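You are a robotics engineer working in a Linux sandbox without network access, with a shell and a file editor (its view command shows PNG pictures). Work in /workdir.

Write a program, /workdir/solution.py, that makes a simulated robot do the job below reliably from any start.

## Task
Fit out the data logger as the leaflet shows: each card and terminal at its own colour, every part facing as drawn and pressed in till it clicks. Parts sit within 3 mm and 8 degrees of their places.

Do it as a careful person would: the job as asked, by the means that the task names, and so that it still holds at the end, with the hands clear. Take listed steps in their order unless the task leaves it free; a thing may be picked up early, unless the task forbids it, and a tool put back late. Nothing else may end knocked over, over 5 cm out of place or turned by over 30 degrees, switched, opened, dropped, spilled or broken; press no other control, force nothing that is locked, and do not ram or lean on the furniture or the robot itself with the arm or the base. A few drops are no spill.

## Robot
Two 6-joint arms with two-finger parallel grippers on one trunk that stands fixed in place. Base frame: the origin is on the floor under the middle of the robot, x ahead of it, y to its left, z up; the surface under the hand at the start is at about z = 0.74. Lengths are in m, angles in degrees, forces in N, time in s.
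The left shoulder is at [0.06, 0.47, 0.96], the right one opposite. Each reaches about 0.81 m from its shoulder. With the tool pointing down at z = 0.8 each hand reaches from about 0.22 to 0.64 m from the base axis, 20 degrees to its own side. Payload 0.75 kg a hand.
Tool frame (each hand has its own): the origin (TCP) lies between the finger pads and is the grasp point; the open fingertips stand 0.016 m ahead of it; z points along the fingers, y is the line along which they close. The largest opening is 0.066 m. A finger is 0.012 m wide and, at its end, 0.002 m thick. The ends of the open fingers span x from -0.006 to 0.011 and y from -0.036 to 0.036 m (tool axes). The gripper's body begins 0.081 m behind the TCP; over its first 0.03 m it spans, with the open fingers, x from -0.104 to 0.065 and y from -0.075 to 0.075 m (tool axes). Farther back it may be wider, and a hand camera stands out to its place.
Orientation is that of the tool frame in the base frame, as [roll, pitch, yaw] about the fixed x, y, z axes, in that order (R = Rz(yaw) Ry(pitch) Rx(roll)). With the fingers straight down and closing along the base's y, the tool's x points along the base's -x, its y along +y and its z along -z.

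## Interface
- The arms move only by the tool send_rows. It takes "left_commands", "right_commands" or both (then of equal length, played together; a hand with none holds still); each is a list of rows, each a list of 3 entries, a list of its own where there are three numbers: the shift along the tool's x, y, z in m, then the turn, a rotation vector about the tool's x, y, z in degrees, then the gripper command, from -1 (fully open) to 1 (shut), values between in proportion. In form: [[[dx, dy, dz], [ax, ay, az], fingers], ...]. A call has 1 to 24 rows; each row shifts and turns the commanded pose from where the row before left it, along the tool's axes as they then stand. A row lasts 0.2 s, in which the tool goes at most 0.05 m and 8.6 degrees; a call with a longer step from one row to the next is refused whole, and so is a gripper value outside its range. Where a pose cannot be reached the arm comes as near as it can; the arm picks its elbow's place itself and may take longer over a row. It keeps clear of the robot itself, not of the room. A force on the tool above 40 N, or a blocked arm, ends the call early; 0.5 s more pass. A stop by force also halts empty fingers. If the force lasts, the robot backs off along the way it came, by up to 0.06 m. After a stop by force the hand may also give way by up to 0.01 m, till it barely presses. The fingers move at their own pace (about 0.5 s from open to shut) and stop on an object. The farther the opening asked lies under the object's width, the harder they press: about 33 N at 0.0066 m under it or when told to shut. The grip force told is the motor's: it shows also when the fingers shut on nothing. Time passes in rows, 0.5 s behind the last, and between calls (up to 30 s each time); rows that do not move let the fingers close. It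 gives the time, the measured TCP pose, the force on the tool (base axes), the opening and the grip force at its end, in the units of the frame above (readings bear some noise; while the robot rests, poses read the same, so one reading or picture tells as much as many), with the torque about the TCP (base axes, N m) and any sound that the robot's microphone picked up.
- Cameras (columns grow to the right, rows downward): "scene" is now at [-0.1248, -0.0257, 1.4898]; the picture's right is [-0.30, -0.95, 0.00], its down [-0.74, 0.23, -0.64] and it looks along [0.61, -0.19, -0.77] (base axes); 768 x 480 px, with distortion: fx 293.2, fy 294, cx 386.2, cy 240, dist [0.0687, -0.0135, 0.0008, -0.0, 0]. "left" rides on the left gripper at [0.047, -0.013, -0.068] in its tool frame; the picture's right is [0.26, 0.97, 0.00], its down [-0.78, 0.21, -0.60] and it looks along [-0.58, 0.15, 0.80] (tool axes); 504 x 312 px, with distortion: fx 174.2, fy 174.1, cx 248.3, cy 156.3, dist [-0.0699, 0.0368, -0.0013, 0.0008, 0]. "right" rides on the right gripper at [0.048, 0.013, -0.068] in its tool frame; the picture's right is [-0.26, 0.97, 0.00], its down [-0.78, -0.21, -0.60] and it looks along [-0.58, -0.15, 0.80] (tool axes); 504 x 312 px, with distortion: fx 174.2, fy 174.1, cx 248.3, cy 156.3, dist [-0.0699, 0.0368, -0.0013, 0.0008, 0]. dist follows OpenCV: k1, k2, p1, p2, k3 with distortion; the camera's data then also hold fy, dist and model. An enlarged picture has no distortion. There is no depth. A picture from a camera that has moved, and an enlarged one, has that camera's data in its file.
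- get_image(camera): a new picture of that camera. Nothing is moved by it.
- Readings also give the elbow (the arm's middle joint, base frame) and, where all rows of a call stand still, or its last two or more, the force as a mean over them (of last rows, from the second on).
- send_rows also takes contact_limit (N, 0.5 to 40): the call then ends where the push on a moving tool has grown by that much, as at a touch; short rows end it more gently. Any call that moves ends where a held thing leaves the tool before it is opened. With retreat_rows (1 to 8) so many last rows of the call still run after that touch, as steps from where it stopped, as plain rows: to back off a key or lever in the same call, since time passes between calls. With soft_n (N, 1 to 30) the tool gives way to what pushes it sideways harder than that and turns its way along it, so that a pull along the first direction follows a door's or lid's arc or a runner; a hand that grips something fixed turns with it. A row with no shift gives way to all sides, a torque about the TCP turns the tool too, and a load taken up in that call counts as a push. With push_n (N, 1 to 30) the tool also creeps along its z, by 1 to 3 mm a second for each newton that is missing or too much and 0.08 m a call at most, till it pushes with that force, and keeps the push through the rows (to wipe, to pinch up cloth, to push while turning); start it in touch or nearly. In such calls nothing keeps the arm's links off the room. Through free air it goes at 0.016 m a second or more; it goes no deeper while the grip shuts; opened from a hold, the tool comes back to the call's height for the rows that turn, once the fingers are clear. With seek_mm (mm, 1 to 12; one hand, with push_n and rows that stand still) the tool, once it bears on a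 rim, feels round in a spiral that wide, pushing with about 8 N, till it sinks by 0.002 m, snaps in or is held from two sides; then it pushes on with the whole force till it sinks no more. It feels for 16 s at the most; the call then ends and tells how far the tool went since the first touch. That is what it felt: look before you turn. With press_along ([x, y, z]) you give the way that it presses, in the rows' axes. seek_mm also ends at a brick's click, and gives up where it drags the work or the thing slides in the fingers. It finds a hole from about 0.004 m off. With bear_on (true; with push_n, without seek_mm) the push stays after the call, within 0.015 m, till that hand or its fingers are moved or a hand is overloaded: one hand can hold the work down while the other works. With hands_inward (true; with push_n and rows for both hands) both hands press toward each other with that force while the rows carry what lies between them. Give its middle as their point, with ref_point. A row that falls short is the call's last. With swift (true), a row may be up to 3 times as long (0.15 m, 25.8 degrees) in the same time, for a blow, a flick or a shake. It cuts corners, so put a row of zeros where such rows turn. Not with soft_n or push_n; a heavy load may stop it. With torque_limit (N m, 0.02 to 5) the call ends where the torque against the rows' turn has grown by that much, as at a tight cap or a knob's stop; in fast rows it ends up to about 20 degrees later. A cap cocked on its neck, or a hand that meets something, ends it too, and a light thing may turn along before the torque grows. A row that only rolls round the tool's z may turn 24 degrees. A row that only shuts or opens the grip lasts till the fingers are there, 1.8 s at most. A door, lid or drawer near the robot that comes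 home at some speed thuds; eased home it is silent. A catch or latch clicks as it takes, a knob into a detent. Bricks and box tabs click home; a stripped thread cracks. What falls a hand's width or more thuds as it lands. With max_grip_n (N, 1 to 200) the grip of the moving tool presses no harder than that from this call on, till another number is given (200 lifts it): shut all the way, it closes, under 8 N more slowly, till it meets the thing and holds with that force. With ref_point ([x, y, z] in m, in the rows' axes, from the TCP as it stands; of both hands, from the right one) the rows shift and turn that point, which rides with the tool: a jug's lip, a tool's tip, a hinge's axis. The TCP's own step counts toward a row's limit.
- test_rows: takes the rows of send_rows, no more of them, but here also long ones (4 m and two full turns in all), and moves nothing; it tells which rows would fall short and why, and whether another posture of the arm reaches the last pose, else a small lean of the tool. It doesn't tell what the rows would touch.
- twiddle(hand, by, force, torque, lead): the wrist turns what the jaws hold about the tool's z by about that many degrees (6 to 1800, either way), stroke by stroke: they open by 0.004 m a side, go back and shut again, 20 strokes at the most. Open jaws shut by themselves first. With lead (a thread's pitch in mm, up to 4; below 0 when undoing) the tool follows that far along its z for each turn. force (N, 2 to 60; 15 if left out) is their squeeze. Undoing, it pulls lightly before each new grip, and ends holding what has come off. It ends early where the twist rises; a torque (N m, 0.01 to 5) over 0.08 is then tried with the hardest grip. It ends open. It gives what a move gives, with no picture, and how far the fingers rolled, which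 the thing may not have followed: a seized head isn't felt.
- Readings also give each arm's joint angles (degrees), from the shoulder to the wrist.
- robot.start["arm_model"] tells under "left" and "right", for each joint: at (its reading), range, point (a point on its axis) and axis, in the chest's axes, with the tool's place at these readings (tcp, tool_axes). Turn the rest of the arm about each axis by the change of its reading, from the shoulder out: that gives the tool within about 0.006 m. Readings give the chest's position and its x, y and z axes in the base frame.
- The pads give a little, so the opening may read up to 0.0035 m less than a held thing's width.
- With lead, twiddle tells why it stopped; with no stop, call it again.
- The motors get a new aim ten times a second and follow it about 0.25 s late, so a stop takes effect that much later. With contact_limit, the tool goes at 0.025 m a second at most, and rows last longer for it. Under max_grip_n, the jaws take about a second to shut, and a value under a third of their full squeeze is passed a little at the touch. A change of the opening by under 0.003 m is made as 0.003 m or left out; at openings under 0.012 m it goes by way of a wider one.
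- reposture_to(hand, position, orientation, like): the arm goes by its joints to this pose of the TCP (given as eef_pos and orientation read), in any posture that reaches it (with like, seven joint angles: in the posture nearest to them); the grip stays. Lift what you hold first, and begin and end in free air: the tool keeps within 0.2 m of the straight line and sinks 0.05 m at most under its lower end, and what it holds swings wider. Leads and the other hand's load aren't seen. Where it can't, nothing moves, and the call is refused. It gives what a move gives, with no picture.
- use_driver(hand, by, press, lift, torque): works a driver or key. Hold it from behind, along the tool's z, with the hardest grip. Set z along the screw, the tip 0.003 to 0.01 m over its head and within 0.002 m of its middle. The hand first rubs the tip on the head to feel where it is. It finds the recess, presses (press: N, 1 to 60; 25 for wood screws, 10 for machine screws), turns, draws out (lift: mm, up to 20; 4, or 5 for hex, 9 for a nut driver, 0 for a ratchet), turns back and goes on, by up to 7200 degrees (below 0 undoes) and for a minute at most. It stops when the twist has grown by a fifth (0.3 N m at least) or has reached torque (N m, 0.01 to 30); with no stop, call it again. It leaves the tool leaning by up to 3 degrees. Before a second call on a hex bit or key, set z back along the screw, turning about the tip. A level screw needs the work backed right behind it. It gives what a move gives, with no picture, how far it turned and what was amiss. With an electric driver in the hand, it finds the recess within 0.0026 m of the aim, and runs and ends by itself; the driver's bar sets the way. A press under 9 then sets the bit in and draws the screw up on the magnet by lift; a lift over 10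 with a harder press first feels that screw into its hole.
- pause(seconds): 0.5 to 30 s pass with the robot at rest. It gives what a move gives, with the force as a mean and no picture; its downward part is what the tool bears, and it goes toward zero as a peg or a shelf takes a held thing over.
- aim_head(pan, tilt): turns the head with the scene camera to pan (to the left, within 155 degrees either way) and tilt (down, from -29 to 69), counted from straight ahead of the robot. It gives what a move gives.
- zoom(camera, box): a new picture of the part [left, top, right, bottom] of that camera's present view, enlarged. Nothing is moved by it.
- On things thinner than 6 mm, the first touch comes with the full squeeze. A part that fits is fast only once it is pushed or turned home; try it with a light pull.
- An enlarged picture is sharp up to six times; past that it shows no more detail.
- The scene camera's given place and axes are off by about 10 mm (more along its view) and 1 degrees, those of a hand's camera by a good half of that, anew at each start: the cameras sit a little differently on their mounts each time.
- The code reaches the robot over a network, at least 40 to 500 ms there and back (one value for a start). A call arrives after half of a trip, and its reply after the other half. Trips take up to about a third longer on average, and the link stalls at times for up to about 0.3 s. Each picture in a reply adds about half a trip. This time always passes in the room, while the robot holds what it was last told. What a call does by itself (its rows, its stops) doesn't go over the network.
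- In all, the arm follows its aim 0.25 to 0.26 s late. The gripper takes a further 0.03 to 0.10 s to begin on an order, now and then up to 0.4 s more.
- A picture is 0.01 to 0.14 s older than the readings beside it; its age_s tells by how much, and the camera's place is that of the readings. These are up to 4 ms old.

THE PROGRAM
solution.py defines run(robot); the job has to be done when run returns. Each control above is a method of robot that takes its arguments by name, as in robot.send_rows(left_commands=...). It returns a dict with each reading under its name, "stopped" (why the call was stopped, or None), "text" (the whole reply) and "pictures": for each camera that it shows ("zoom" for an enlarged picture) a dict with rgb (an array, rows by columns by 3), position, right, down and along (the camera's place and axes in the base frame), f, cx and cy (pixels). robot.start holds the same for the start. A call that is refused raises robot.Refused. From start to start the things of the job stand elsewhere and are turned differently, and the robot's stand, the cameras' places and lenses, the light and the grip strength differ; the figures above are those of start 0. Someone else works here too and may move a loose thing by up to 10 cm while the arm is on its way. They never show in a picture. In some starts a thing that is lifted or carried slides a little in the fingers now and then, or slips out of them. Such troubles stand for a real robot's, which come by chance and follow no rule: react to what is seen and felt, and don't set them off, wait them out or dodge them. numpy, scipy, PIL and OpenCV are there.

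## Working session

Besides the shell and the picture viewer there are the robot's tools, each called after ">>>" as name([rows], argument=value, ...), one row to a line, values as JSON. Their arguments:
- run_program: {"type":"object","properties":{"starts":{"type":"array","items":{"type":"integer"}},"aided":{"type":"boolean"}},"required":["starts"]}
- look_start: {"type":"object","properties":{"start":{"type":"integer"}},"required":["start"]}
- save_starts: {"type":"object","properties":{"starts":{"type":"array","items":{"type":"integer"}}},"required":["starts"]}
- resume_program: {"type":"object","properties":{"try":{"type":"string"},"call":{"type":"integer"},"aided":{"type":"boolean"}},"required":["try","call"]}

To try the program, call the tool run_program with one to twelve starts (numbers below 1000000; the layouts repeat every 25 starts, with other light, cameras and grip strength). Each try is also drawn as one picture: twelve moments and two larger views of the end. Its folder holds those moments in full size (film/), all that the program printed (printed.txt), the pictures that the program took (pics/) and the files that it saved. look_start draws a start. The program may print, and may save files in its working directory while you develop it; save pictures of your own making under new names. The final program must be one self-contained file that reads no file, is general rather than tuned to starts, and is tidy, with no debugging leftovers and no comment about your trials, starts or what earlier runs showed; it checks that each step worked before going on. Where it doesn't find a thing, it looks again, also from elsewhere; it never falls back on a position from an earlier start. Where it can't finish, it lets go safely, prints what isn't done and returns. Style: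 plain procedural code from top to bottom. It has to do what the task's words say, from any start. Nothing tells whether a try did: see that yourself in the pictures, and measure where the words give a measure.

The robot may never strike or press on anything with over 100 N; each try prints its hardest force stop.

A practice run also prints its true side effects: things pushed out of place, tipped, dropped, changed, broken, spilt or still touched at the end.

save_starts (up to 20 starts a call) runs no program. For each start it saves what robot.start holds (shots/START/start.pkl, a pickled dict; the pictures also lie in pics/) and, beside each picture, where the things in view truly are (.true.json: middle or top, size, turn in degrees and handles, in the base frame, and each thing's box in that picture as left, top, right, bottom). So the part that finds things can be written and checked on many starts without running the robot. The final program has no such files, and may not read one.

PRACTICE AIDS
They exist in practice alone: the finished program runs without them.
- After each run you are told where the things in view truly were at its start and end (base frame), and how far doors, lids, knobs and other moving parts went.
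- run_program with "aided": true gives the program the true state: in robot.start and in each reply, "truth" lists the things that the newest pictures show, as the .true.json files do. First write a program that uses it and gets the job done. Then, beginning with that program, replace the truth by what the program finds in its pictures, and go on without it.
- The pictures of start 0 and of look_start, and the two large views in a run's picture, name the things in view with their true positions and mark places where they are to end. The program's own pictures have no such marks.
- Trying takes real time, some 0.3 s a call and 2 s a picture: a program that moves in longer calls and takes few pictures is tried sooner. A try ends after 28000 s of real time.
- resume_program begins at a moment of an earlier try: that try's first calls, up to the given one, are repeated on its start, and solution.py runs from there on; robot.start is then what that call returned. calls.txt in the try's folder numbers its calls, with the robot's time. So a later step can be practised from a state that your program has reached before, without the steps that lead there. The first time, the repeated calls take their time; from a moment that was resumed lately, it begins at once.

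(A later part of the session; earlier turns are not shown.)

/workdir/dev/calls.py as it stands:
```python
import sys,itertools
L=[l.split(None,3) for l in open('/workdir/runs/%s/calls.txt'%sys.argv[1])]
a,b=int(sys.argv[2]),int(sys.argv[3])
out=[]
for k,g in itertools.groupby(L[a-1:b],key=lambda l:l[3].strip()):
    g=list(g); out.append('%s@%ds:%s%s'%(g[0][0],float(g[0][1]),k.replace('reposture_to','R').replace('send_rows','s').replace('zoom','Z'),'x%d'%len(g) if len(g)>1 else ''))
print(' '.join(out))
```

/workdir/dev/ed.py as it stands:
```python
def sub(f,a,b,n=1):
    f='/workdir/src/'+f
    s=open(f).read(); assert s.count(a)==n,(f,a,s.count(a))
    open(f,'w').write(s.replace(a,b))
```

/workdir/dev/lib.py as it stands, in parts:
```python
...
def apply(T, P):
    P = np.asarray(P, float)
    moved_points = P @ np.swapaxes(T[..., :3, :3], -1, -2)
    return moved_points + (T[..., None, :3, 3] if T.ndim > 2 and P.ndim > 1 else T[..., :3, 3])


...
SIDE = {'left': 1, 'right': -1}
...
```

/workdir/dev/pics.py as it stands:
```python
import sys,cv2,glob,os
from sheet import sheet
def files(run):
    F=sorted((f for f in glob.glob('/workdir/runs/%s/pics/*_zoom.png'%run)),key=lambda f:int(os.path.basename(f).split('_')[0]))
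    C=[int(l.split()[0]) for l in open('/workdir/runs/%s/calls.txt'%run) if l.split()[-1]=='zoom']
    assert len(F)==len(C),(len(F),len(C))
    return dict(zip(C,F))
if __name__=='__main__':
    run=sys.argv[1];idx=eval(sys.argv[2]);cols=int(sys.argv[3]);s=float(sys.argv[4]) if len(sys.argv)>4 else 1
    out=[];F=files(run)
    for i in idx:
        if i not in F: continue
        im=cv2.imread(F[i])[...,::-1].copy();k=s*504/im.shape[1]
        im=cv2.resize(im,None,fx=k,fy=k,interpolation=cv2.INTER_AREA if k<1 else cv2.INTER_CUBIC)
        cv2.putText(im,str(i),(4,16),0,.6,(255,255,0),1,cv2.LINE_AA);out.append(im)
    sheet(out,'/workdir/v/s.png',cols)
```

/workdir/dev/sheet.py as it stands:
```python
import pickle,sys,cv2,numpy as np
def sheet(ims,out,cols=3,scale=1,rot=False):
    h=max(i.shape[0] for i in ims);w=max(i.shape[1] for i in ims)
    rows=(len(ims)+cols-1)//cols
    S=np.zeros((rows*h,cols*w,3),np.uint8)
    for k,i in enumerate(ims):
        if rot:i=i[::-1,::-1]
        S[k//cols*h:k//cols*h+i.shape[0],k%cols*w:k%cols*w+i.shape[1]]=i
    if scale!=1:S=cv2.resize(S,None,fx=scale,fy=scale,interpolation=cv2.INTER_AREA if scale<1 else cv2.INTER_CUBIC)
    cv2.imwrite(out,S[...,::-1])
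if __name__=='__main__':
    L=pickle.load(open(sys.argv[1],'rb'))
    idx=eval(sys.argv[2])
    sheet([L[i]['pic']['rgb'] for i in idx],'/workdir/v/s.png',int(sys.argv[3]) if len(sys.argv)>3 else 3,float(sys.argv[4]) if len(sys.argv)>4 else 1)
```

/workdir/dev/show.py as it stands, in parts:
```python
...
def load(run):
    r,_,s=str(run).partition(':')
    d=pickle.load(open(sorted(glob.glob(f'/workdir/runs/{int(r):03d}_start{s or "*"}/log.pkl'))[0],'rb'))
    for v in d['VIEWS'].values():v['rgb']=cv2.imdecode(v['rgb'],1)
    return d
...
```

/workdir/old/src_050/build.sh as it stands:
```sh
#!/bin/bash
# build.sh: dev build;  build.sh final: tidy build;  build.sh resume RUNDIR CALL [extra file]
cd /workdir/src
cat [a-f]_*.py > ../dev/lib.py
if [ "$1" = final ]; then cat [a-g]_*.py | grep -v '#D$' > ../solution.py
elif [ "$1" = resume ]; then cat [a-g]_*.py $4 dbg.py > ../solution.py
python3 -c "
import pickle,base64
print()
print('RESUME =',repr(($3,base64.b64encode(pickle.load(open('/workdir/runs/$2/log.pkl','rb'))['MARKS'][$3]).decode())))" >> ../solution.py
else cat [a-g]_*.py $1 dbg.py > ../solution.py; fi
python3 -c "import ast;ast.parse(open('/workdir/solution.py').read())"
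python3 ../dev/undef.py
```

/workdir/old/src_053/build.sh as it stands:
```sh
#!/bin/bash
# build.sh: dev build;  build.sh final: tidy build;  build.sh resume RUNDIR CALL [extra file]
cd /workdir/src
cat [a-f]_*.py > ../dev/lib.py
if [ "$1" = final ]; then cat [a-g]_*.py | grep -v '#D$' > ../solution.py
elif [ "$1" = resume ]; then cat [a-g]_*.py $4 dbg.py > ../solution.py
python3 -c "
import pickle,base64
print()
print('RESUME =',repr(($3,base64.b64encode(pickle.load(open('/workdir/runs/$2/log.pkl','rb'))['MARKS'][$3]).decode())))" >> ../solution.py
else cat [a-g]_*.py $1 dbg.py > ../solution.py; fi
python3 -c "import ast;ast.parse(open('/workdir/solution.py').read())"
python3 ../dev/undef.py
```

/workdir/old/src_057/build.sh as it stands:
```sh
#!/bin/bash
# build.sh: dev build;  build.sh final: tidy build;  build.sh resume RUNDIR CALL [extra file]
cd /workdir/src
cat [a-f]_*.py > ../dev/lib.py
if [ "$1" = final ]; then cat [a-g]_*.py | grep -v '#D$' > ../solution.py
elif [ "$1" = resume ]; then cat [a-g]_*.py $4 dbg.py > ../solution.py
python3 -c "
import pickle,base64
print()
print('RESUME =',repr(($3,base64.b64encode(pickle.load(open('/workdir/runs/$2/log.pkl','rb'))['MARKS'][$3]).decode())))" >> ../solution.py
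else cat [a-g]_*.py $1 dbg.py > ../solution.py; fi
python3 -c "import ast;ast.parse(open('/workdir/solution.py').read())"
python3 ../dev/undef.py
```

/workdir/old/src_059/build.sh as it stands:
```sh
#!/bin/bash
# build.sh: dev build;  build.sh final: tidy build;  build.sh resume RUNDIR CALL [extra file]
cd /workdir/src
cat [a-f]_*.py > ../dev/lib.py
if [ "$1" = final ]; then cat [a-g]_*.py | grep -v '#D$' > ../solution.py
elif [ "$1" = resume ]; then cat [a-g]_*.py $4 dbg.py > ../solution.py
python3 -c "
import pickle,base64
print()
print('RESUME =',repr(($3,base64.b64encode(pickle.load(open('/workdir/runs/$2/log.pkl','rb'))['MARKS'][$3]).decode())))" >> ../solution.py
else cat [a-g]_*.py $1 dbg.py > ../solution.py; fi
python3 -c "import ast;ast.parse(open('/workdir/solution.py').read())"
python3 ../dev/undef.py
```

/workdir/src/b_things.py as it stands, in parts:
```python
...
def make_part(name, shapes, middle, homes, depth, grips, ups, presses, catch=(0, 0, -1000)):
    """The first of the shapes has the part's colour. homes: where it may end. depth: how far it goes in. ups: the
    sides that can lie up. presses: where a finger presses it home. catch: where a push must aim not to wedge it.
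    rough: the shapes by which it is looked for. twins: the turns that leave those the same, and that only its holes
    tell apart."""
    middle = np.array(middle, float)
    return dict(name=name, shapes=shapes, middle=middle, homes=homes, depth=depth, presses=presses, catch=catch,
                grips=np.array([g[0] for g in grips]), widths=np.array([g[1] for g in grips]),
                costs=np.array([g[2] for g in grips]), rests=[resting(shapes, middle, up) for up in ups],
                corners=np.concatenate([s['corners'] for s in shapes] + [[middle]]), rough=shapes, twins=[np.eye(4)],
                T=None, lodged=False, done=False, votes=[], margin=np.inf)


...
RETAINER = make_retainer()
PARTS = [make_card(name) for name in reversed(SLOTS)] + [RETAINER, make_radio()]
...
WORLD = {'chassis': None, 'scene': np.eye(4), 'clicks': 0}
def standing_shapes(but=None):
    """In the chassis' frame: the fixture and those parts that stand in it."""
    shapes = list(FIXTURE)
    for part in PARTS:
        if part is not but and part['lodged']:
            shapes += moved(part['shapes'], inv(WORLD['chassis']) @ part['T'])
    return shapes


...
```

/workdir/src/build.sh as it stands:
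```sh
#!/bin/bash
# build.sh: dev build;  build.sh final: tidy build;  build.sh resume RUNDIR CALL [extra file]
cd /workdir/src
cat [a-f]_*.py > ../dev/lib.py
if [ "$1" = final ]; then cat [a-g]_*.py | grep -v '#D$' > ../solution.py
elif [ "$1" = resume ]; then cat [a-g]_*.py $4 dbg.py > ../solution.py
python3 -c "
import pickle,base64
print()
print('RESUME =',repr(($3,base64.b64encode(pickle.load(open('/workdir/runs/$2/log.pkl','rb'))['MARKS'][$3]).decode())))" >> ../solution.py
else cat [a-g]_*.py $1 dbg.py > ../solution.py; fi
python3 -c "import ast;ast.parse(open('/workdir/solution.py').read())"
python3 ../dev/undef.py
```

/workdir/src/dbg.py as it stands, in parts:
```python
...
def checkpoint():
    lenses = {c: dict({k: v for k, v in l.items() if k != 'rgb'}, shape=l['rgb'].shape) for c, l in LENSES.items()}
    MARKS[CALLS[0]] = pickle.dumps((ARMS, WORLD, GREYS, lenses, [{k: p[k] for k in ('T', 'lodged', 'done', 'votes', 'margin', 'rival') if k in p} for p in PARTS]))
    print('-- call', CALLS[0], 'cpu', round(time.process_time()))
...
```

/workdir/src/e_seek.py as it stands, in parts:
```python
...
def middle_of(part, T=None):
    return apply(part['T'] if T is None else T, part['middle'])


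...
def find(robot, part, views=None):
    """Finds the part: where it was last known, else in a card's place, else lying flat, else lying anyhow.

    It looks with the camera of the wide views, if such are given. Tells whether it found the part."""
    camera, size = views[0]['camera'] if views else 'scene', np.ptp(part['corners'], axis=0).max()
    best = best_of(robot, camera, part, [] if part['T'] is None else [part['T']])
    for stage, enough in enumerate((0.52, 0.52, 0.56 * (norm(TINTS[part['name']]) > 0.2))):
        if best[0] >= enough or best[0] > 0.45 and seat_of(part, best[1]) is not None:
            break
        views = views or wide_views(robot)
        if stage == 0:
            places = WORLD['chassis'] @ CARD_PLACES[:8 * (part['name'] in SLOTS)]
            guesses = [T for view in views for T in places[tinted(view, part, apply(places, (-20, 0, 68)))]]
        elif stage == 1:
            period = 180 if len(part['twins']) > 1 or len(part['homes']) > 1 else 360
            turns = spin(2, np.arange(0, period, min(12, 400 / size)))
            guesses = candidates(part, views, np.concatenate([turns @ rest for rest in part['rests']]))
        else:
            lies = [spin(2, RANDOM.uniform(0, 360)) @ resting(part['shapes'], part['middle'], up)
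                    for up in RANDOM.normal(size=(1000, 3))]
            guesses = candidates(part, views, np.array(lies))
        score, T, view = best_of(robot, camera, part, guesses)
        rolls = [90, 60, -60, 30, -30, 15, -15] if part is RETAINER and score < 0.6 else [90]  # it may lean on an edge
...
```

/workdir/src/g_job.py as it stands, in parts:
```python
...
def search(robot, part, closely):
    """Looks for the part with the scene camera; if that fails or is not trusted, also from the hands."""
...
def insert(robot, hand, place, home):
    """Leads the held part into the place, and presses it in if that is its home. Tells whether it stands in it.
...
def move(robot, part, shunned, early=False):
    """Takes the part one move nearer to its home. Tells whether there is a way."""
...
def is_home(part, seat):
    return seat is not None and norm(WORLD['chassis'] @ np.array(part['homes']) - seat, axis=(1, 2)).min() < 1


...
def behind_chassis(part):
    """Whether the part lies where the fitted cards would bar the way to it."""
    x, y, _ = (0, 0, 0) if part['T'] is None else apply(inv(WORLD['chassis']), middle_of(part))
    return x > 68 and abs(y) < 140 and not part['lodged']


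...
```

```bash
cd /workdir/src; grep -n "^def fit_part" -A45 g_job.py; grep -n "^def put" -A14 g_job.py; cat x1.py | head -20; cat x2.py x3.py; cd ..; python3 dev/calls.py 059_start129 1 1496 | sed 's/ [0-9]*@[0-9]*s:\(R\|Rx[0-9]*\|s\)\b//g' | cut -c1-5000 | tr ' ' '\n' | grep -E 'Zx([3-9]|[1-9][0-9])' | tr '\n' ' '
```

```text
341:def fit_part(robot, part):
342-    """Takes the part home, by as many moves as that needs, and notes whether it has clicked in."""
343-    clicks, shunned, presses, misses = WORLD['clicks'], [], 0, 0
344-    for _ in range(12):
345-        checkpoint()  #D
346-        if not search(robot, part, misses > 1):
347-            return
348-        before = middle_of(part)
349-        if presses and upside_down(part):
350-            presses = 0
351-            turn_over(robot, part)
352-        elif at_home(part) and presses < 2:
353-            presses += 1
354-            press_home(robot, part)
355-        elif part is RETAINER and not part['lodged'] and drag(robot, part):
356-            presses = 0
357-        elif inspect(robot, part):
358-            presses = 0
359-            if not move(robot, part, shunned):
360-                if misses > 1:
361-                    return
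362-                misses += 1
363-        if part['T'] is not None and is_home(part, seat_of(part, part['T'])) and WORLD['clicks'] > clicks:
364-            part.update(T=seat_of(part, part['T']), done=True)
365-            return
366-        misses = misses + 1 if part['T'] is not None and norm(middle_of(part) - before) < 3 and not presses else 0
367-
368-
369-def behind_chassis(part):
370-    """Whether the part lies where the fitted cards would bar the way to it."""
371-    x, y, _ = (0, 0, 0) if part['T'] is None else apply(inv(WORLD['chassis']), middle_of(part))
372-    return x > 68 and abs(y) < 140 and not part['lodged']
373-
374-
375-def fit_all(robot):
376-    """Goes through the leaflet's steps in their order, and stops at one that it cannot finish."""
377-    ready = wake(robot)
378-    for part in PARTS * 3:
379-        if ready and behind_chassis(part) and search(robot, part, False) and behind_chassis(part):
380-            move(robot, part, [], early=True)
381-    for step in (PARTS[:4], PARTS[4:5], PARTS[5:6], PARTS[6:]):
382-        for part in step * 2:
383-            if ready and not part['done']:
384-                print('==', part['name'])  #D
385-                fit_part(robot, part)
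386-        ready = all(part['done'] for part in step)
215:def put(robot, hand, place):
216-    """Takes the held part to the place, to stay there. Tells whether it rests there."""
217-    part = ARMS[hand]['held']
218-    seat = seat_of(part, place)
219-    if not holding(hand) or not travel(robot, hand, aim_for(hand, place, 28 + part['depth'] * (seat is not None))[0]):
220-        return False
221-    if seat is None:
222-        return set_down(robot, hand, place)
223-    return insert(robot, hand, seat, is_home(part, seat))
224-
225-
226-def lower(robot, hand):
227-    """Lowers the held part till it bears on whatever is under it."""
228-    sink(robot, hand, shift(z=-190) @ tool_now(hand), [TIP], 4)
229-    relax(robot, hand)


def fingertips_at(maps, points):
    """The hand and the tool's pose that best put a corner of the shut fingertips on the first of the points and
    reach the others too; and that corner. No hand if none can."""
    tools = np.concatenate([leaning(np.arange(0, 360, 15), lean, flip) for lean in range(0, 61, 10) for flip in (0, 180)])
    tips = np.where(tools[:, 2, :1] < 0, [7.5, 0, 16], [-2.3, 0, 16])
    tools[:, :3, 3] = -np.einsum('nij,nj->ni', tools[:, :3, :3], tips)
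    costs = np.array([sum(strain(maps, hand, shift(*point) @ tools, 0) for point in points) for hand in SIDE])
    side, k = np.unravel_index(costs.argmin(), costs.shape)
    print('tips', costs.min(), tools[k].round(2))
    return list(SIDE)[side] if np.isfinite(costs.min()) else None, shift(*points[0]) @ tools[k], tips[k]


def run(robot):
    wake(robot)
    note_reply(robot.pause(seconds=0.5))
    part = PARTS[4]
    for attempt in range(3):
        checkpoint()


def run(robot):
    wake(robot)
    note_reply(robot.pause(seconds=0.5))
    fit_part(robot, RETAINER)

# dev: lets parts fall on purpose to exercise the recovery
DROPS = {'memory card': 'lift', 'processor card': 'lift', 'radio module': 'lift', 'three way terminal': 'over'}
def slip(robot, hand, when):
    part = ARMS[hand]['held']
    if part and DROPS.get(part['name']) == when:
        del DROPS[part['name']]
        print('  INJECTED DROP', part['name'], when)
        set_fingers(robot, hand, ARMS[hand]['width'] + 8)
        set_fingers(robot, hand, 0)
_pick, _insert = pick, insert
def pick(robot, hand, part, grip, skew):
    if not _pick(robot, hand, part, grip, skew):
        return False
    slip(robot, hand, 'lift')
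    return holding(hand)
def insert(robot, hand, place, home):
    slip(robot, hand, 'over')
    return _insert(robot, hand, place, home)
7@8s:Zx18 397@633s:Zx8 1013@1657s:Zx6 
```

```bash
cd /workdir/src; PYTHONPATH=../dev python3 - <<'E'
from ed import sub
sub('b_things.py',"T=None, lodged=False, done=False, votes=[], margin=np.inf)","T=None, lodged=False, tried=False, done=False, votes=[], margin=np.inf)")
sub('e_seek.py','''    """Finds the part: where it was last known, else in a card's place, else lying flat, else lying anyhow.
''','''    """Finds the part: where it was last known, else in a card's place or its home, else lying flat, else lying anyhow.
''')
sub('e_seek.py','''apply(places, (-20, 0, 68)))]]
''','''apply(places, (-20, 0, 68)))]]
            guesses += [WORLD['chassis'] @ part['homes'][0]] * part['tried']
''')
sub('g_job.py','''    return insert(robot, hand, seat, is_home(part, seat))
''','''    part['tried'] |= bool(is_home(part, seat))
    return insert(robot, hand, seat, is_home(part, seat))
''')
sub('g_job.py','''    x, y, _ = (0, 0, 0) if part['T'] is None else apply(inv(WORLD['chassis']), middle_of(part))
    return x > 68 and abs(y) < 140 and not part['lodged']
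''','''    x, y, _ = apply(inv(WORLD['chassis']), middle_of(part))
    return x > 68 and abs(y) < 140 and not part['lodged']


def fetch(robot, part):
    """Makes sure that the part is found, and brings it forward if it lies behind the chassis."""
    shunned = []
    for attempt in range(6):
        if part['T'] is not None and not behind_chassis(part) and not attempt:
            return
        checkpoint()  #D
        if not (search(robot, part, False) and behind_chassis(part) and move(robot, part, shunned, early=True)):
            return
''')
sub('g_job.py','''    for part in PARTS * 3:
        if ready and behind_chassis(part) and search(robot, part, False) and behind_chassis(part):
            move(robot, part, [], early=True)
''','''    for part in PARTS:
        if ready and (part['T'] is None or behind_chassis(part)):
            fetch(robot, part)
''')
sub('g_job.py','''    for attempt in range(6):
        if part['T'] is not None and not behind_chassis(part) and not attempt:
            return
''','''    for _ in range(6):
''')
sub('dbg.py',"('T', 'lodged', 'done',","('T', 'lodged', 'tried', 'done',")
E
cat > x4.py <<'E'


# dev: takes up a try whose cards are in and whose retainer was lost at its home
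_wake0 = wake
def wake(robot):
    for hand in SIDE: pass
    RETAINER['tried'] = True
    for part in PARTS[:4]: part['tried'] = True
    ok = _wake0(robot)
    for part in PARTS[:4]:
        part.update(T=WORLD['chassis'] @ part['homes'][0], lodged=True, done=True)
    RETAINER.update(T=None, lodged=False)
    return ok
_fit_part = fit_part
def fit_part(robot, part):
    if part is RETAINER: _fit_part(robot, part)
E
./build.sh x4.py; awk 'length>120' [a-g]_*.py | grep -v '#D$'
```

```text
unused globals ['make_card', 'make_terminal']
```

>>> resume_program(try="059_start121", call=602)

```text
start 121: the program ran to its end; ended at 945 s after 0 calls; force stops 0; side effects: none; picture: runs/060_start121/film.png
truly, at the start (base frame, m): power card middle [0.543, 0.187, 0.785], turned -90.0 degrees; processor card middle [0.543, 0.267, 0.785], turned -90.0 degrees; input card middle [0.543, 0.147, 0.785], turned -90.0 degrees; memory card middle [0.543, 0.227, 0.785], turned -90.0 degrees; card retainer middle [0.598, -0.186, 0.753], turned 77.0 degrees; radio module middle [0.627, -0.303, 0.758], turned -90.0 degrees; two way terminal middle [0.337, -0.169, 0.746], turned 172.0 degrees; three way terminal middle [0.418, -0.098, 0.754], turned -142.0 degrees; four way terminal middle [0.342, -0.258, 0.746], turned -122.0 degrees; logger chassis middle [0.543, 0.005, 0.793], turned -90.0 degrees; logger assembly jig middle [0.535, 0.005, 0.755], turned -90.0 degrees; red work t-shirt middle [0.527, -0.462, 0.784], its own corners (two of the hem, then the upper outer ends) [[0.433, -0.47, 0.743], [0.537, -0.444, 0.742], [0.446, -0.587, 0.752], [0.459, -0.403, 0.741]], the middle of its top edge [0.636, -0.494, 0.744], 12% lying open
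truly, at the end (base frame, m): power card middle [0.564, 0.066, 0.807], turned -90.0 degrees; processor card middle [0.564, 0.038, 0.808], turned -90.0 degrees; input card middle [0.564, 0.01, 0.807], turned -90.0 degrees; memory card middle [0.564, -0.018, 0.807], turned -90.0 degrees; card retainer middle [0.588, 0.024, 0.836], turned 90.0 degrees; radio module middle [0.628, -0.307, 0.757], turned -90.0 degrees; two way terminal middle [0.337, -0.169, 0.746], turned 172.0 degrees; three way terminal middle [0.419, -0.099, 0.754], turned -142.0 degrees; four way terminal middle [0.342, -0.258, 0.746], turned -122.0 degrees; red work t-shirt middle [0.527, -0.462, 0.784], its own corners (two of the hem, then the upper outer ends) [[0.433, -0.47, 0.743], [0.537, -0.444, 0.742], [0.446, -0.587, 0.752], [0.459, -0.403, 0.741]], the middle of its top edge [0.636, -0.494, 0.744], 12% lying open
                                                                                                                                                                                                                                                                                                                                                                                                                                                                                                                                                                                                                                                                                                                                                                                                                                                                                                                                                                                                                                                                                                                                                                                                                                                                                                                                                                                                                                                                                                                                                   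                                                                                                                                                                                                                                                                                                                                                                                                                                                                                                                                                                                                                                                                                                                                                                                                                                               .
cpu 0 pictures 0 calls 0 not done ['memory card', 'input card', 'processor card', 'power card', 'card retainer', 'radio module', 'two way terminal', 'three way terminal', 'four way terminal']
```

```bash
cd /workdir; grep -v '^ *\.\?$' runs/060_start121/printed.txt | cut -c1-200 | head -30
```

```text
CRASH Traceback (most recent call last):
  File "solution.py", line 2031, in run
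    _run(Counted(robot))
    ~~~~^^^^^^^^^^^^^^^^
  File "solution.py", line 1943, in run
    fit_all(robot)
    ~~~~~~~^^^^^^^
  File "solution.py", line 1929, in fit_all
    ready = wake(robot)
  File "solution.py", line 2020, in wake
    return _wake(robot)
  File "solution.py", line 1964, in wake
    ok = _wake0(robot)
  File "solution.py", line 1550, in wake
    arm['mount'] = inv(arm['read']) @ camera_pose(robot.start['pictures'][hand])
                                                  ~~~~~~~~~~~~~~~~~~~~~~~^^^^^^
KeyError: 'left'
cpu 0 pictures 0 calls 0 not done ['memory card', 'input card', 'processor card', 'power card', 'card retainer', 'radio module', 'two way terminal', 'three way terminal', 'four way terminal']
```

```bash
cd /workdir/src; PYTHONPATH=../dev python3 - <<'E'
from ed import sub
sub('x4.py',"    for hand in SIDE: pass\n","    robot.start = dict(robot.pause(seconds=0.5), pictures={c: robot.get_image(camera=c)['pictures'][c] for c in ('scene', 'left', 'right')})\n")
E
./build.sh x4.py
```

```text
unused globals ['make_card', 'make_terminal']
```

>>> resume_program(try="059_start121", call=602)

```text
start 121: the program ran to its end; ended at 1288 s after 177 calls; force stops 0; side effects: none; picture: runs/061_start121/film.png
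truly, at the start (base frame, m): power card middle [0.543, 0.187, 0.785], turned -90.0 degrees; processor card middle [0.543, 0.267, 0.785], turned -90.0 degrees; input card middle [0.543, 0.147, 0.785], turned -90.0 degrees; memory card middle [0.543, 0.227, 0.785], turned -90.0 degrees; card retainer middle [0.598, -0.186, 0.753], turned 77.0 degrees; radio module middle [0.627, -0.303, 0.758], turned -90.0 degrees; two way terminal middle [0.337, -0.169, 0.746], turned 172.0 degrees; three way terminal middle [0.418, -0.098, 0.754], turned -142.0 degrees; four way terminal middle [0.342, -0.258, 0.746], turned -122.0 degrees; logger chassis middle [0.543, 0.005, 0.793], turned -90.0 degrees; logger assembly jig middle [0.535, 0.005, 0.755], turned -90.0 degrees; red work t-shirt middle [0.527, -0.462, 0.784], its own corners (two of the hem, then the upper outer ends) [[0.433, -0.47, 0.743], [0.537, -0.444, 0.742], [0.446, -0.587, 0.752], [0.459, -0.403, 0.741]], the middle of its top edge [0.636, -0.494, 0.744], 12% lying open
truly, at the end (base frame, m): power card middle [0.563, 0.066, 0.81], turned -90.0 degrees; processor card middle [0.563, 0.038, 0.81], turned -90.0 degrees; input card middle [0.563, 0.01, 0.809], turned -90.0 degrees; memory card middle [0.564, -0.018, 0.809], turned -90.0 degrees; card retainer middle [0.587, 0.024, 0.838], turned 90.0 degrees; radio module middle [0.628, -0.308, 0.757], turned -90.0 degrees; two way terminal middle [0.337, -0.169, 0.746], turned 172.0 degrees; three way terminal middle [0.419, -0.099, 0.754], turned -142.0 degrees; four way terminal middle [0.342, -0.258, 0.746], turned -122.0 degrees; red work t-shirt middle [0.527, -0.462, 0.784], its own corners (two of the hem, then the upper outer ends) [[0.433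, -0.47, 0.743], [0.537, -0.444, 0.742], [0.446, -0.587, 0.752], [0.459, -0.403, 0.741]], the middle of its top edge [0.636, -0.494, 0.744], 12% lying open
                                                                                                                                                                                                                                                                                                                                                                                                                                                                                                                                                                                                                                                                                                                                                                                                                                                                                                                                                                                                                                                                                                                                                                                                                                                                                                                                                                                                                                                                                                                                                                                                                                                                                                                                                                                                                                                                                                                                                                                                                                                                                                                                                                                                                                                                                                                                    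                                                                                                                                        .
cpu 49 pictures 34 calls 177 not done ['radio module', 'two way terminal', 'three way terminal', 'four way terminal']
```

```bash
cd /workdir; sed -n '/== card retainer/,$p' runs/061_start121/printed.txt | grep -v '^ *\.\?$' | grep -v travel | cut -c1-170 | head -70
```

```text
== card retainer
-- call 43 cpu 45
 [145] [146]  scores card retainer [0.77]
  found card retainer 0.77 [569.9  16.9 836.1] [ 0.  0. -0.] True inf
 [148]  bearings left [-4.8 -3.2 -2.   1.7 -0.1 -0.2] 0.48 prior [4.1 3.7 5.  0.9 0.9 1. ]
    sink [ 5.7 17.4] [ 5.4  2.  17.4] [-1.6 -0.5  0.1] [ 1.2 -1.2  2. ] [ 0.3 -0.3 -0.6 -0.8  0.1  1. ]
    sink [1.5 9. ] [1.3 0.8 9. ] [-0.4 -0.1  0.2] [-5.5  5.7  0.7] [ 0.1 -0.4 -0.6  0.1  0.1  0. ]
    sink [1.4 1. ] [0.4 1.3 1. ] [-0.   0.5  0.1] [-6.8  5.3  1.1] [ 0.2 -0.6 -0.6 -0.1 -0.2  0.1]
    sink [0.8 0.7] [-0.2  0.8  0.7] [0.2 0.4 0.1] [-2.7  2.2  2. ] [ 0.2 -0.5 -0.6 -0.  -0.4 -0. ]
    sink [0.4 0.7] [-0.4 -0.2  0.7] [ 0.2  0.1 -0. ] [-5.   4.4  1. ] [ 0.1 -0.5 -0.7  0.1 -0.2 -0.1]
    sink [ 1. 14.] [ 0. -1. 14.] [-0.1  0.1  0. ] [-1.6  1.3  2. ] [-0.  -0.3 -0.6  0.  -0.3 -0.2]
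    sink [ 1.3 11.7] [ 0.2 -1.3 11.7] [-0.1 -0.1 -0.1] [-4.3  4.1  1.4] [-0.  -0.3 -0.7 -0.1  0.2  0. ]
    sink [0.5 8.4] [-0.5  0.1  8.4] [ 0.4  0.3 -0.1] [-2.2  1.9  1.7] [-0.  -0.3 -0.7  0.1 -0.1  0. ]
    sink [0.4 6.7] [-0.4 -0.1  6.7] [ 0.4  0.3 -0.1] [-1.7  1.8  1.2] [-0.1 -0.2 -0.7  0.1 -0.2  0. ]
    sink [0.3 3.2] [-0.3  0.2  3.2] [ 0.5  0.4 -0. ] [-6.1  4.7  2.4] [-0.1 -0.3 -0.6  0.4 -0.4 -0.2]
    sink [0.6 2.9] [ 0.3 -0.5  2.9] [ 0.3  0.2 -0. ] [-4.3  2.7  3.4] [-0.1 -0.2 -0.6  0.4 -0.2 -0.2]
    sink [1.2 3. ] [ 0.8 -0.8  3. ] [-0.2  0.3 -0. ] [-2.9  0.3  4.7] [-0.   0.  -0.7 -0.3  0.   0.2]
  touched left [ 0.8 -0.8  0. ] [ 0.45 -0.45 -0.77]
    slide 0.0 [ 0.1 -0.  -0.2] [-0.   0.1 -0.1] [-1.9  1.6  3.2]
    slide 2.7 [ 0.4 -0.1 -0.2] [-0.1 -0.1  0. ] [-3.2  3.8  7.4]
    slide 5.7 [ 0.3 -0.1 -0.3] [-0.  -0.1  0.1] [ 1.  -0.6 10.2]
    slide 8.6 [ 0.5 -0.2 -0.3] [-0.   0.   0.3] [-5.5  4.4 13.3]
    slide 11.6 [ 0.5 -0.2 -0.3] [-0.1 -0.   0. ] [-2.5  2.  15.5]
    slide 14.6 [ 0.5 -0.1 -0.3] [-0.2 -0.3  0.1] [ 2.6 -2.  18.6]
    slide 17.6 [ 0.4 -0.1 -0.2] [ 0.1 -0.2 -0. ] [-2.9  3.1 18.4]
    slide 20.8 [ 0.4  0.  -0.3] [ 0.  -0.3 -0. ] [ 2.8 -2.1 23. ]
    slide 23.7 [ 0.5  0.  -0.3] [-0.3 -0.1 -0.1] [ 0.9 -0.7 27.5]
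    slide 26.6 [ 0.4  0.  -0.3] [-0.  -0.3  0. ] [-1.1  1.  29.4]
    slide 29.7 [ 0.4  0.1 -0.3] [-0.2 -0.3 -0. ] [ 0.6 -0.1 34.3]
  slid -0.3 of -7.0 effort 32.6 [ 0.6 -0.1 34.3] [0.4 0.1]
  glid 30 [-0.9 -0.4 30.2] [-0.2  0.  -0.3] 51.0
 [149]  bearings right [-1.7 -2.4  0.9 -1.1 -1.  -1.3] 0.52 prior [3.5 3.5 4.7 0.8 0.8 0.8]
  chassis alone [ 0.7  0.1  0.2 -0.2  0.3  0.4]
    sink [1.3 9.1] [0.8 1.  9.1] [0.3 0.5 1. ] [-5.2 -4.4  1.2] [ 0.  -0.5 -0.8 -0.3 -0.2  0.6]
    sink [1.9 3.1] [ 1.7 -0.8  3.1] [0.  0.5 0.3] [-6.  -6.1  0.4] [ 0.1 -0.4 -1.   0.1  0.2  0.1]
    sink [2. 3.] [ 1.9 -0.8  3. ] [-0.1  0.4  0.2] [0.5 0.2 1.6] [ 0.3 -0.4 -0.9 -0.1  0.3  0.4]
    sink [0.2 1.2] [ 0.2 -0.1  1.2] [-0.4  0.8 -0.1] [-3.4 -3.5  0.4] [ 0.2 -0.6 -0.6 -0.2 -0.2  0.3]
    sink [0.5 1.3] [0.4 0.3 1.3] [-0.3  0.8 -0.1] [1.  1.5 2. ] [ 0.2 -0.5 -0.5 -0.4 -0.3  0.3]
    sink [0.5 0.9] [0.5 0.2 0.9] [-0.5  0.6 -0.2] [-3.8 -4.6  0.6] [ 0.2 -0.5 -0.5 -0.  -0.1  0. ]
    sink [0.6 0.9] [0.3 0.5 0.9] [-0.5  0.6 -0.3] [-1.  -1.8  0.6] [ 0.2 -0.5 -0.5  0.1 -0.  -0.3]
    sink [ 0.7 13.7] [ 0.3  0.6 13.7] [-0.4  0.5 -0.3] [-1.5 -0.2  1.8] [ 0.  -0.3 -0.6  0.3 -0.  -0.4]
    sink [ 1.3 10.5] [-0.5  1.2 10.5] [-0.6  0.7  0.2] [-3.7 -3.7  2.1] [ 0.  -0.4 -0.4 -0.2 -0.   0.2]
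    sink [0.4 6.9] [-0.4  0.1  6.9] [-0.7  0.9 -0.3] [-3.2 -3.9  0.9] [-0.  -0.5 -0.5  0.2 -0.  -0.4]
    sink [0.7 3.4] [-0.7  0.2  3.4] [-0.9  1.1 -0.4] [-4.9 -5.2  1.6] [-0.1 -0.6 -0.3  0.3 -0.4 -0.6]
    sink [1.6 3.6] [0.2 1.6 3.6] [-0.6  0.7  0.1] [-0.8 -0.4  2.1] [-0.1 -0.4 -0.4  0.1  0.1 -0.1]
    sink [1.7 3.2] [0.3 1.6 3.2] [-0.6  0.7  0.2] [0.5 1.5 3.2] [-0.1 -0.3 -0.4 -0.1  0.4  0.2]
    sink [0.9 3.3] [-0.1  0.9  3.3] [-0.8  1.1 -0.1] [-4.4 -3.7  2.3] [-0.1 -0.3 -0.1 -0.2 -0.1  0.2]
    sink [1.1 3.1] [0.2 1.1 3.1] [-0.8  1.1 -0. ] [-6.4 -6.6  4.5] [-0.1 -0.2  0.  -0.5 -0.3  0.5]
    sink [1.7 3.2] [0.9 1.5 3.2] [-0.6  0.7 -0. ] [1.4 1.4 7.5] [-0.2 -0.  -0.1 -0.2  0.3  0.4]
  touched right [0.9 1.5 0.2] [ 0.56  0.32 -0.77]
    slide 0.0 [0.1 0.2 0.2] [ 0.  0. -0.] [-2.1 -1.9  4.8]
    slide 3.3 [ 0.5  0.4 -0.1] [ 0.1 -0.3  0.1] [0.7 0.8 7.9]
    slide 5.9 [0.3 0.4 0. ] [-0.1 -0.  -0.1] [-2.2 -3.3  7.6]
    slide 9.0 [ 0.4  0.3 -0.2] [ 0.1 -0.1 -0.1] [ 1.8  2.  12.9]
    slide 11.8 [ 0.5  0.4 -0.4] [ 0.1 -0.2 -0.1] [ 0.8  0.1 15.4]
    slide 14.5 [ 0.5  0.3 -0.4] [ 0.2 -0.2 -0. ] [ 4.6  4.2 18.9]
    slide 17.5 [ 0.5  0.4 -0.4] [ 0.2 -0.3 -0. ] [ 4.5  4.4 21.8]
    slide 20.4 [ 0.3  0.1 -0.4] [0.  0.  0.1] [-2.  -2.2 21.3]
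    slide 23.5 [ 0.5  0.  -0.6] [ 0.1 -0.1  0.1] [-0.7 -0.2 27.6]
    slide 26.2 [ 0.4  0.  -0.5] [0.1 0.  0.1] [-1.3 -0.7 28.3]
    slide 29.3 [ 0.5  0.1 -0.7] [ 0.2 -0.   0.1] [ 2.4  2.  31.9]
  slid -0.7 of -7.2 effort 32.1 [ 2.4  2.  31.9] [0.5 0.1]
  glid 30 [-0.4 -0.7 29. ] [-0.1 -0.  -0.2] 54.0
 [150]  bearings left [-0.5 -0.1  0.6 -0.1  0.3 -0.2] 0.38 prior [3.2 3.  5.3 0.9 1.  0.8]
    sink [ 1.5 11.6] [ 1.5  0.  11.6] [ 0.1 -0.5  0.4] [-2.9  0.9  1.5] [-0.2 -0.4 -0.7  0.6 -0.2 -0.4]
    sink [1.1 5.3] [ 1.1 -0.1  5.3] [-0.2  0.   0.2] [-2.8  2.1  2. ] [-0.1 -0.5 -0.6 -0.2 -0.1  0.2]
    sink [1.5 3.2] [ 1.5 -0.1  3.2] [-0.1 -0.   0.3] [-1.4  1.3  0.5] [ 0.  -0.3 -0.6 -0.2  0.1 -0.1]
    sink [ 1.3 -0. ] [ 0.8  1.  -0. ] [0.4 0.3 0.2] [-4.4  3.3  0.8] [ 0.  -0.5 -0.5  0.3  0.  -0.4]
    sink [ 1.5 -0.2] [ 0.9  1.2 -0.2] [0.4 0.3 0.2] [-2.2  1.7 -0.1] [ 0.1 -0.5 -0.5  0.5 -0.  -0.5]
    sink [ 0.9 -0.9] [ 0.5 -0.8 -0.9] [ 0.2  0.3 -0.2] [ 1.8 -0.8  2.3] [ 0.1 -0.6 -0.4 -0.1  0.1  0.1]
```

```bash
cd /workdir; sed -n '/== card retainer/,$p' runs/061_start121/printed.txt | grep -v '^ *\.\?$' | grep -v 'travel\|sink' | cut -c1-170 | tail -n +34 | head -50; cd dev; python3 - <<'E'
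import json,numpy as np
from pics import files
F=files('059_start121')
for c in (551,552,571,572,577,578,583,584):
    j=json.load(open(F[c].replace('.png','.json')));print(c,np.round(np.array(j['position'])*1000,1))
E
sed -n 583,603p ../runs/059_start121/calls.txt | tr '\n' ';'
```

```text
  slid -0.7 of -7.2 effort 32.1 [ 2.4  2.  31.9] [0.5 0.1]
  glid 30 [-0.4 -0.7 29. ] [-0.1 -0.  -0.2] 54.0
 [150]  bearings left [-0.5 -0.1  0.6 -0.1  0.3 -0.2] 0.38 prior [3.2 3.  5.3 0.9 1.  0.8]
  touched left [ 1.4 -0.1  0.3] [ 0.45 -0.45 -0.77]
    slide 0.0 [ 0.1 -0.2 -0.1] [-0.1  0.1  0.1] [-4.1  2.   2.9]
    slide 2.9 [ 0.5 -0.4 -0.1] [-0.2 -0.2  0. ] [-4.1  2.6  5.9]
    slide 5.8 [ 0.3 -0.3 -0.2] [-0.  -0.1 -0.1] [ 2.2 -2.5  8.4]
    slide 8.8 [ 0.3 -0.2 -0.3] [ 0.1 -0.1 -0. ] [ 2.2 -1.2 12.3]
    slide 11.6 [ 0.4 -0.3 -0.4] [ 0.  -0.2 -0.1] [-0.6  1.6 15.2]
    slide 14.5 [ 0.4 -0.2 -0.4] [ 0.1 -0.2  0.1] [ 3.2 -2.4 19.7]
    slide 17.5 [ 0.4 -0.2 -0.3] [-0.1 -0.3  0. ] [ 2.5 -2.  21.3]
    slide 20.6 [ 0.2 -0.1 -0.3] [ 0.1 -0.2  0.1] [-0.2  0.1 23.4]
    slide 23.6 [ 0.3 -0.1 -0.3] [-0.2 -0.1  0.1] [ 2.1 -1.1 25.4]
    slide 26.7 [ 0.1  0.  -0.2] [-0.  -0.1 -0. ] [ 0.6  1.6 26.8]
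    slide 29.8 [ 0.1  0.1 -0.3] [-0.  -0.1  0.1] [ 3.8 -3.2 30.7]
  slid -0.3 of -7.3 effort 32.6 [ 3.8 -3.2 30.7] [0.1 0.1]
  glid 30 [-1.3  0.2 28.7] [ 0.3  0.4 -0.4] 62.0
-- call 143 cpu 48
 [151] [152]  scores card retainer [0.76]
  found card retainer 0.76 [569.5  16.8 836.4] [ 0.  0. -0.] True inf
  turn 8.0 left [-0.   -0.87 -0.5 ] [ 0.   -0.74 -0.67] [320.   -55.2  810.97] [320.   0. 745.] [ 0.  0. -1.]
  hidden [0.  0.  0.5] [False False False]
 [154]  bearings left [ 0.5  2.7 -3.   0.1 -0.8  0.3] 0.51 prior [3.  2.5 4.8 0.9 1.  0.8]
  chassis alone [ 0.2 -0.1  0.7  0.3  0.1 -0. ]
 [155]  seen [ 1.   1.4  0.4  0.5  1.  -0.1] [0.78] 0.75
  at grip [ 0.1 -0.1  0.3] [ 0.1  0.3 -0.3]
  gripped 13.3 of 14
    slide 0.0 [-0.1 -0.1 -0. ] [0.1 0.1 0.1] [ 5.5 -3.2 -5.8]
    slide 3.0 [-0.6 -0.   1. ] [ 0.3 -0.3 -0.1] [ 5.  -3.6 -8.8]
    slide 4.7 [-0.7 -0.1  1.8] [ 0.6 -0.3 -0.2] [  9.7  -4.4 -10.9]
    slide 6.7 [-0.2 -1.   2.6] [ 0.2 -0.4  0.2] [ 11.5  -5.8 -12.3]
    slide 8.6 [-0.3 -0.9  4.7] [-0.  -0.2 -0.1] [  1.4  -2.4 -12.7]
    slide 8.9 [-1.  -1.3  5.5] [ 0.1 -0.  -0.3] [  3.2  -3.  -13.6]
    slide 10.9 [-1.  -1.6  7.2] [-0.2 -0.  -0.1] [ 15.8  -6.2 -13. ]
    slide 11.6 [-1.  -1.6  7.4] [-0.2 -0.  -0. ] [ 14.6  -6.  -14.9]
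  slid 7.4 of 10.2 effort 14.3 [ 14.6  -6.  -14.9] [-1.  -1.6]
  glid 35 [ 0.6  0.5 34.6] [ 0.1 -0.3  0. ] 45.0
== radio module
== radio module
Not done: radio module, two way terminal, three way terminal, four way terminal
cpu 49 pictures 34 calls 177 not done ['radio module', 'two way terminal', 'three way terminal', 'four way terminal']
551 [598.   99.8 938.4]
552 [597.9  99.8 938.2]
571 [599.7 101.  926.1]
572 [599.7 101.  926.2]
577 [599.9  95.6 927.4]
578 [600.   95.6 927.4]
583 [600.1  92.4 925.8]
584 [600.1  92.4 925.8]
583 900.2 s zoom;584 901.1 s zoom;585 903.0 s send_rows;586 904.2 s send_rows;587 907.3 s send_rows;588 910.5 s send_rows;589 911.7 s send_rows;590 914.8 s send_rows;591 918.0 s send_rows;592 921.3 s send_rows;593 924.6 s send_rows;594 927.9 s send_rows;595 930.9 s send_rows;596 933.2 s send_rows;597 935.0 s send_rows;598 937.9 s send_rows;599 940.6 s send_rows;600 941.6 s reposture_to;601 943.4 s reposture_to;602 945.2 s reposture_to;603 945.6 s zoom;
```

```bash
cd /workdir; python3 - <<'E'
import glob,re,collections
rows=collections.defaultdict(list)
for f in sorted(glob.glob('runs/0[45][0-9]_start*/printed.txt')):
    if int(f[5:8])<45: continue
    part=None;peak=0;fz=0
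    for l in open(f):
        if l.startswith('=='): part=l[3:].strip()
        m=re.match(r'\s+slide ([\d.]+) ',l)
        if m: peak=max(peak,float(m[1]))
        m=re.match(r'\s+slid (-?[\d.]+) of (-?[\d.]+) effort ([\d.]+) \[(.*?)\]',l)
        if m:
            g,w,e=map(float,m.groups()[:3]);fz=float(m[4].split()[2])
            if w>0: rows[('card' if part and part.endswith('card') else part, round(w) if w in(9,) or w>10 and abs(w-round(w,1))<1e-6 and w in (10.2,27.7,10.7,8.2) else 'other')].append((f[5:-12],g,w,e,peak,fz))
            peak=0
for k,v in rows.items():
    print(k,len(v))
    if k[0]!='card' or k[1]!=28: print('   ',' '.join('%s:%.1f/%.1f e%.0f p%.0f f%.0f;'%r for r in v[:40]))
    else: print('   ',' '.join('%s:%.1f/%.1f e%.0f p%.0f f%.0f;'%r for r in v if r[4]>9))
E
```

```text
('card', 28) 349
    046_start16:10.5/27.7 e13 p11 f-11;
('card', 10) 1
    045_start25:11.5/10.2 e0 p0 f-3;
('three way terminal', 9) 2
    045_start34:15.3/9.0 e0 p2 f-4; 045_start34:8.3/9.0 e0 p0 f-4;
('three way terminal', 'other') 20
    045_start34:2.3/2.8 e0 p0 f-4; 045_start38:3.2/4.1 e0 p0 f-4; 045_start38:5.6/2.5 e0 p0 f-2; 045_start42:3.5/4.2 e0 p0 f-4; 045_start44:4.4/4.0 e0 p0 f-3; 045_start44:4.1/3.7 e0 p0 f-3; 046_start1:5.3/3.7 e0 p0 f-4; 046_start1:3.7/3.3 e0 p0 f-3; 047_start52:3.6/4.1 e0 p0 f-3; 047_start52:4.6/3.9 e0 p0 f-3; 047_start56:6.6/4.3 e0 p0 f-3; 050_start70:3.5/4.2 e0 p0 f-4; 053_start74:2.8/3.7 e0 p0 f-4; 053_start74:2.8/1.9 e0 p0 f-3; 053_start75:5.3/3.7 e0 p0 f-2; 053_start75:4.0/2.4 e0 p0 f-4; 058_start125:4.0/4.0 e1 p0 f-4; 058_start125:10.4/4.1 e0 p2 f-2; 058_start93:5.1/4.4 e0 p0 f-3; 058_start93:3.9/2.6 e0 p0 f-3;
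('four way terminal', 'other') 18
    045_start35:4.7/4.2 e0 p0 f-2; 045_start35:4.5/1.3 e0 p0 f-2; 045_start38:9.5/8.4 e0 p0 f-4; 045_start38:4.4/3.0 e0 p0 f-3; 045_start38:3.9/3.1 e0 p0 f-3; 045_start38:10.1/8.1 e0 p0 f-4; 045_start38:3.3/3.0 e0 p0 f-4; 045_start42:4.1/4.5 e0 p0 f-3; 045_start42:9.4/3.9 e0 p1 f-3; 047_start47:4.4/4.5 e0 p0 f-4; 047_start47:5.4/4.2 e0 p0 f-4; 047_start57:3.3/4.0 e0 p0 f-4; 047_start57:3.7/4.1 e0 p0 f-3; 047_start57:3.2/3.8 e0 p0 f-4; 047_start57:4.4/4.2 e1 p0 f-4; 047_start57:3.8/4.4 e2 p0 f-4; 047_start57:9.0/8.3 e0 p0 f-4; 058_start90:5.6/4.4 e0 p0 f-2;
('card', 'other') 41
    045_start38:4.0/5.0 e2 p0 f-3; 045_start41:16.1/6.8 e0 p2 f-2; 045_start41:7.6/7.4 e0 p2 f-3; 045_start41:14.2/7.6 e0 p2 f-3; 045_start41:15.6/6.2 e0 p4 f-4; 045_start42:11.4/7.1 e0 p3 f-2; 045_start42:7.2/7.2 e0 p2 f-3; 046_start16:10.3/6.0 e0 p2 f-2; 046_start16:6.6/7.1 e0 p2 f-4; 046_start16:15.4/6.6 e0 p3 f-2; 046_start16:15.6/13.2 e0 p2 f-0; 046_start16:11.8/7.9 e0 p3 f-4; 047_start50:7.7/6.7 e2 p2 f-4; 047_start50:10.1/4.4 e0 p3 f-3; 047_start58:7.4/6.7 e0 p2 f-3; 050_start64:10.0/6.8 e0 p2 f-3; 050_start64:15.3/6.7 e0 p4 f-2; 050_start64:8.3/7.5 e0 p2 f-3; 050_start70:8.6/7.4 e0 p2 f-3; 050_start70:12.1/8.3 e0 p2 f-2; 053_start67:10.3/9.3 e0 p2 f-3; 053_start72:8.2/7.1 e0 p2 f-2; 053_start73:14.2/6.8 e0 p2 f-2; 053_start73:11.3/6.6 e0 p2 f-3; 053_start76:8.8/7.6 e0 p3 f-4; 053_start76:13.9/7.1 e0 p3 f-2; 053_start76:7.6/7.4 e0 p2 f-2; 053_start76:11.1/7.3 e0 p2 f-3; 057_start87:12.6/9.8 e0 p1 f-3; 057_start88:6.1/6.5 e1 p3 f-6; 057_start89:4.9/5.7 e3 p2 f-6; 057_start89:6.2/7.0 e1 p3 f-6; 057_start89:14.9/7.2 e0 p4 f-2; 058_start195:6.5/7.0 e1 p2 f-4; 058_start92:10.4/7.1 e0 p3 f-3; 058_start92:10.8/7.7 e0 p3 f-4; 058_start93:13.7/14.1 e2 p1 f-4; 058_start94:15.1/5.9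 e0 p3 f-2; 058_start94:6.9/7.3 e3 p2 f-6; 058_start96:12.1/7.0 e0 p3 f-2;
('card retainer', 'other') 17
    045_start38:4.0/3.8 e1 p1 f-2; 045_start38:8.1/3.6 e0 p3 f-2; 045_start38:3.2/3.9 e2 p2 f-4; 045_start38:4.7/3.7 e3 p5 f-5; 047_start47:4.8/4.2 e0 p1 f-4; 047_start60:3.4/2.3 e0 p0 f-4; 047_start60:3.6/2.4 e1 p1 f-4; 050_start62:2.1/2.5 e0 p0 f-5; 050_start62:1.8/2.6 e1 p0 f-4; 050_start64:7.1/6.0 e0 p0 f-3; 050_start95:10.2/2.0 e0 p2 f-3; 050_start95:3.0/1.3 e0 p0 f-3; 053_start67:4.7/4.0 e0 p0 f-3; 053_start67:13.1/3.3 e0 p3 f-3; 053_start69:4.3/4.4 e0 p0 f-3; 058_start91:8.4/2.3 e0 p3 f-4; 058_start98:2.4/1.8 e0 p0 f-3;
('two way terminal', 'other') 36
    045_start38:5.0/2.4 e0 p0 f-3; 045_start38:4.2/2.7 e0 p0 f-4; 047_start47:4.2/3.3 e0 p0 f-3; 047_start47:2.4/1.9 e0 p0 f-4; 047_start50:3.8/3.7 e0 p0 f-3; 047_start52:6.1/3.8 e0 p0 f-2; 047_start52:6.3/2.5 e0 p0 f-2; 047_start60:3.7/3.9 e0 p0 f-3; 047_start60:1.9/2.4 e0 p0 f-3; 050_start130:1.0/1.4 e2 p0 f-3; 050_start130:1.3/2.1 e1 p0 f-4; 050_start130:2.5/1.3 e0 p0 f-4; 050_start130:2.2/1.5 e0 p0 f-4; 050_start130:1.6/2.0 e1 p0 f-4; 050_start130:4.8/2.8 e0 p0 f-3; 050_start155:1.7/1.1 e1 p0 f-4; 050_start155:3.9/1.8 e0 p0 f-4; 050_start155:2.3/1.2 e0 p0 f-4; 050_start180:1.8/1.1 e1 p0 f-4; 050_start180:7.4/1.2 e0 p3 f-3; 050_start180:2.6/1.7 e0 p0 f-4; 050_start180:1.3/1.5 e1 p0 f-4; 050_start61:4.9/4.0 e0 p0 f-2; 050_start61:2.4/2.3 e0 p0 f-3; 057_start78:5.0/3.9 e0 p0 f-4; 058_start125:3.7/4.1 e0 p0 f-3; 058_start125:2.9/3.6 e0 p0 f-4; 058_start205:4.6/4.8 e0 p0 f-4; 058_start205:5.1/5.8 e0 p0 f-4; 058_start205:4.0/3.1 e0 p0 f-5; 058_start90:1.5/1.3 e1 p0 f-5; 058_start90:1.3/1.1 e1 p0 f-4; 058_start93:8.4/4.8 e0 p3 f-2; 058_start93:4.7/3.2 e0 p0 f-4; 058_start94:7.4/4.0 e0 p0 f-3; 058_start94:7.3/3.7 e0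 p0 f-3;
('card', 9) 7
    046_start16:8.0/9.0 e4 p5 f-7; 046_start16:9.1/9.0 e3 p8 f-7; 046_start16:8.5/9.0 e4 p5 f-8; 046_start16:9.6/9.0 e6 p8 f-8; 047_start50:9.7/9.0 e0 p3 f-4; 047_start50:12.6/9.0 e0 p3 f-4; 058_start97:10.5/9.0 e0 p3 f-2;
('radio module', 'other') 4
    047_start51:6.4/4.2 e0 p2 f-4; 047_start51:3.3/3.4 e0 p0 f-5; 047_start59:9.3/3.9 e0 p3 f-3; 058_start91:11.4/4.1 e0 p3 f-2;
('two way terminal', 9) 1
    050_start130:8.3/9.0 e0 p0 f-4;
('card retainer', 10) 7
    050_start62:12.4/10.2 e0 p1 f-4; 050_start62:10.8/10.2 e0 p2 f-3; 050_start62:10.1/10.2 e0 p0 f-5; 050_start62:16.8/10.2 e0 p2 f-4; 050_start62:15.4/10.2 e0 p2 f-3; 053_start170:10.3/10.2 e0 p3 f-4; 053_start66:12.5/10.2 e0 p3 f-3;
(None, 10) 1
    051_start62:10.9/10.2 e2 p2 f-4;
('four way terminal', 9) 3
    053_start66:10.9/9.0 e0 p0 f-4; 053_start66:8.1/9.0 e0 p0 f-4; 057_start82:8.4/9.0 e0 p0 f-3;
```

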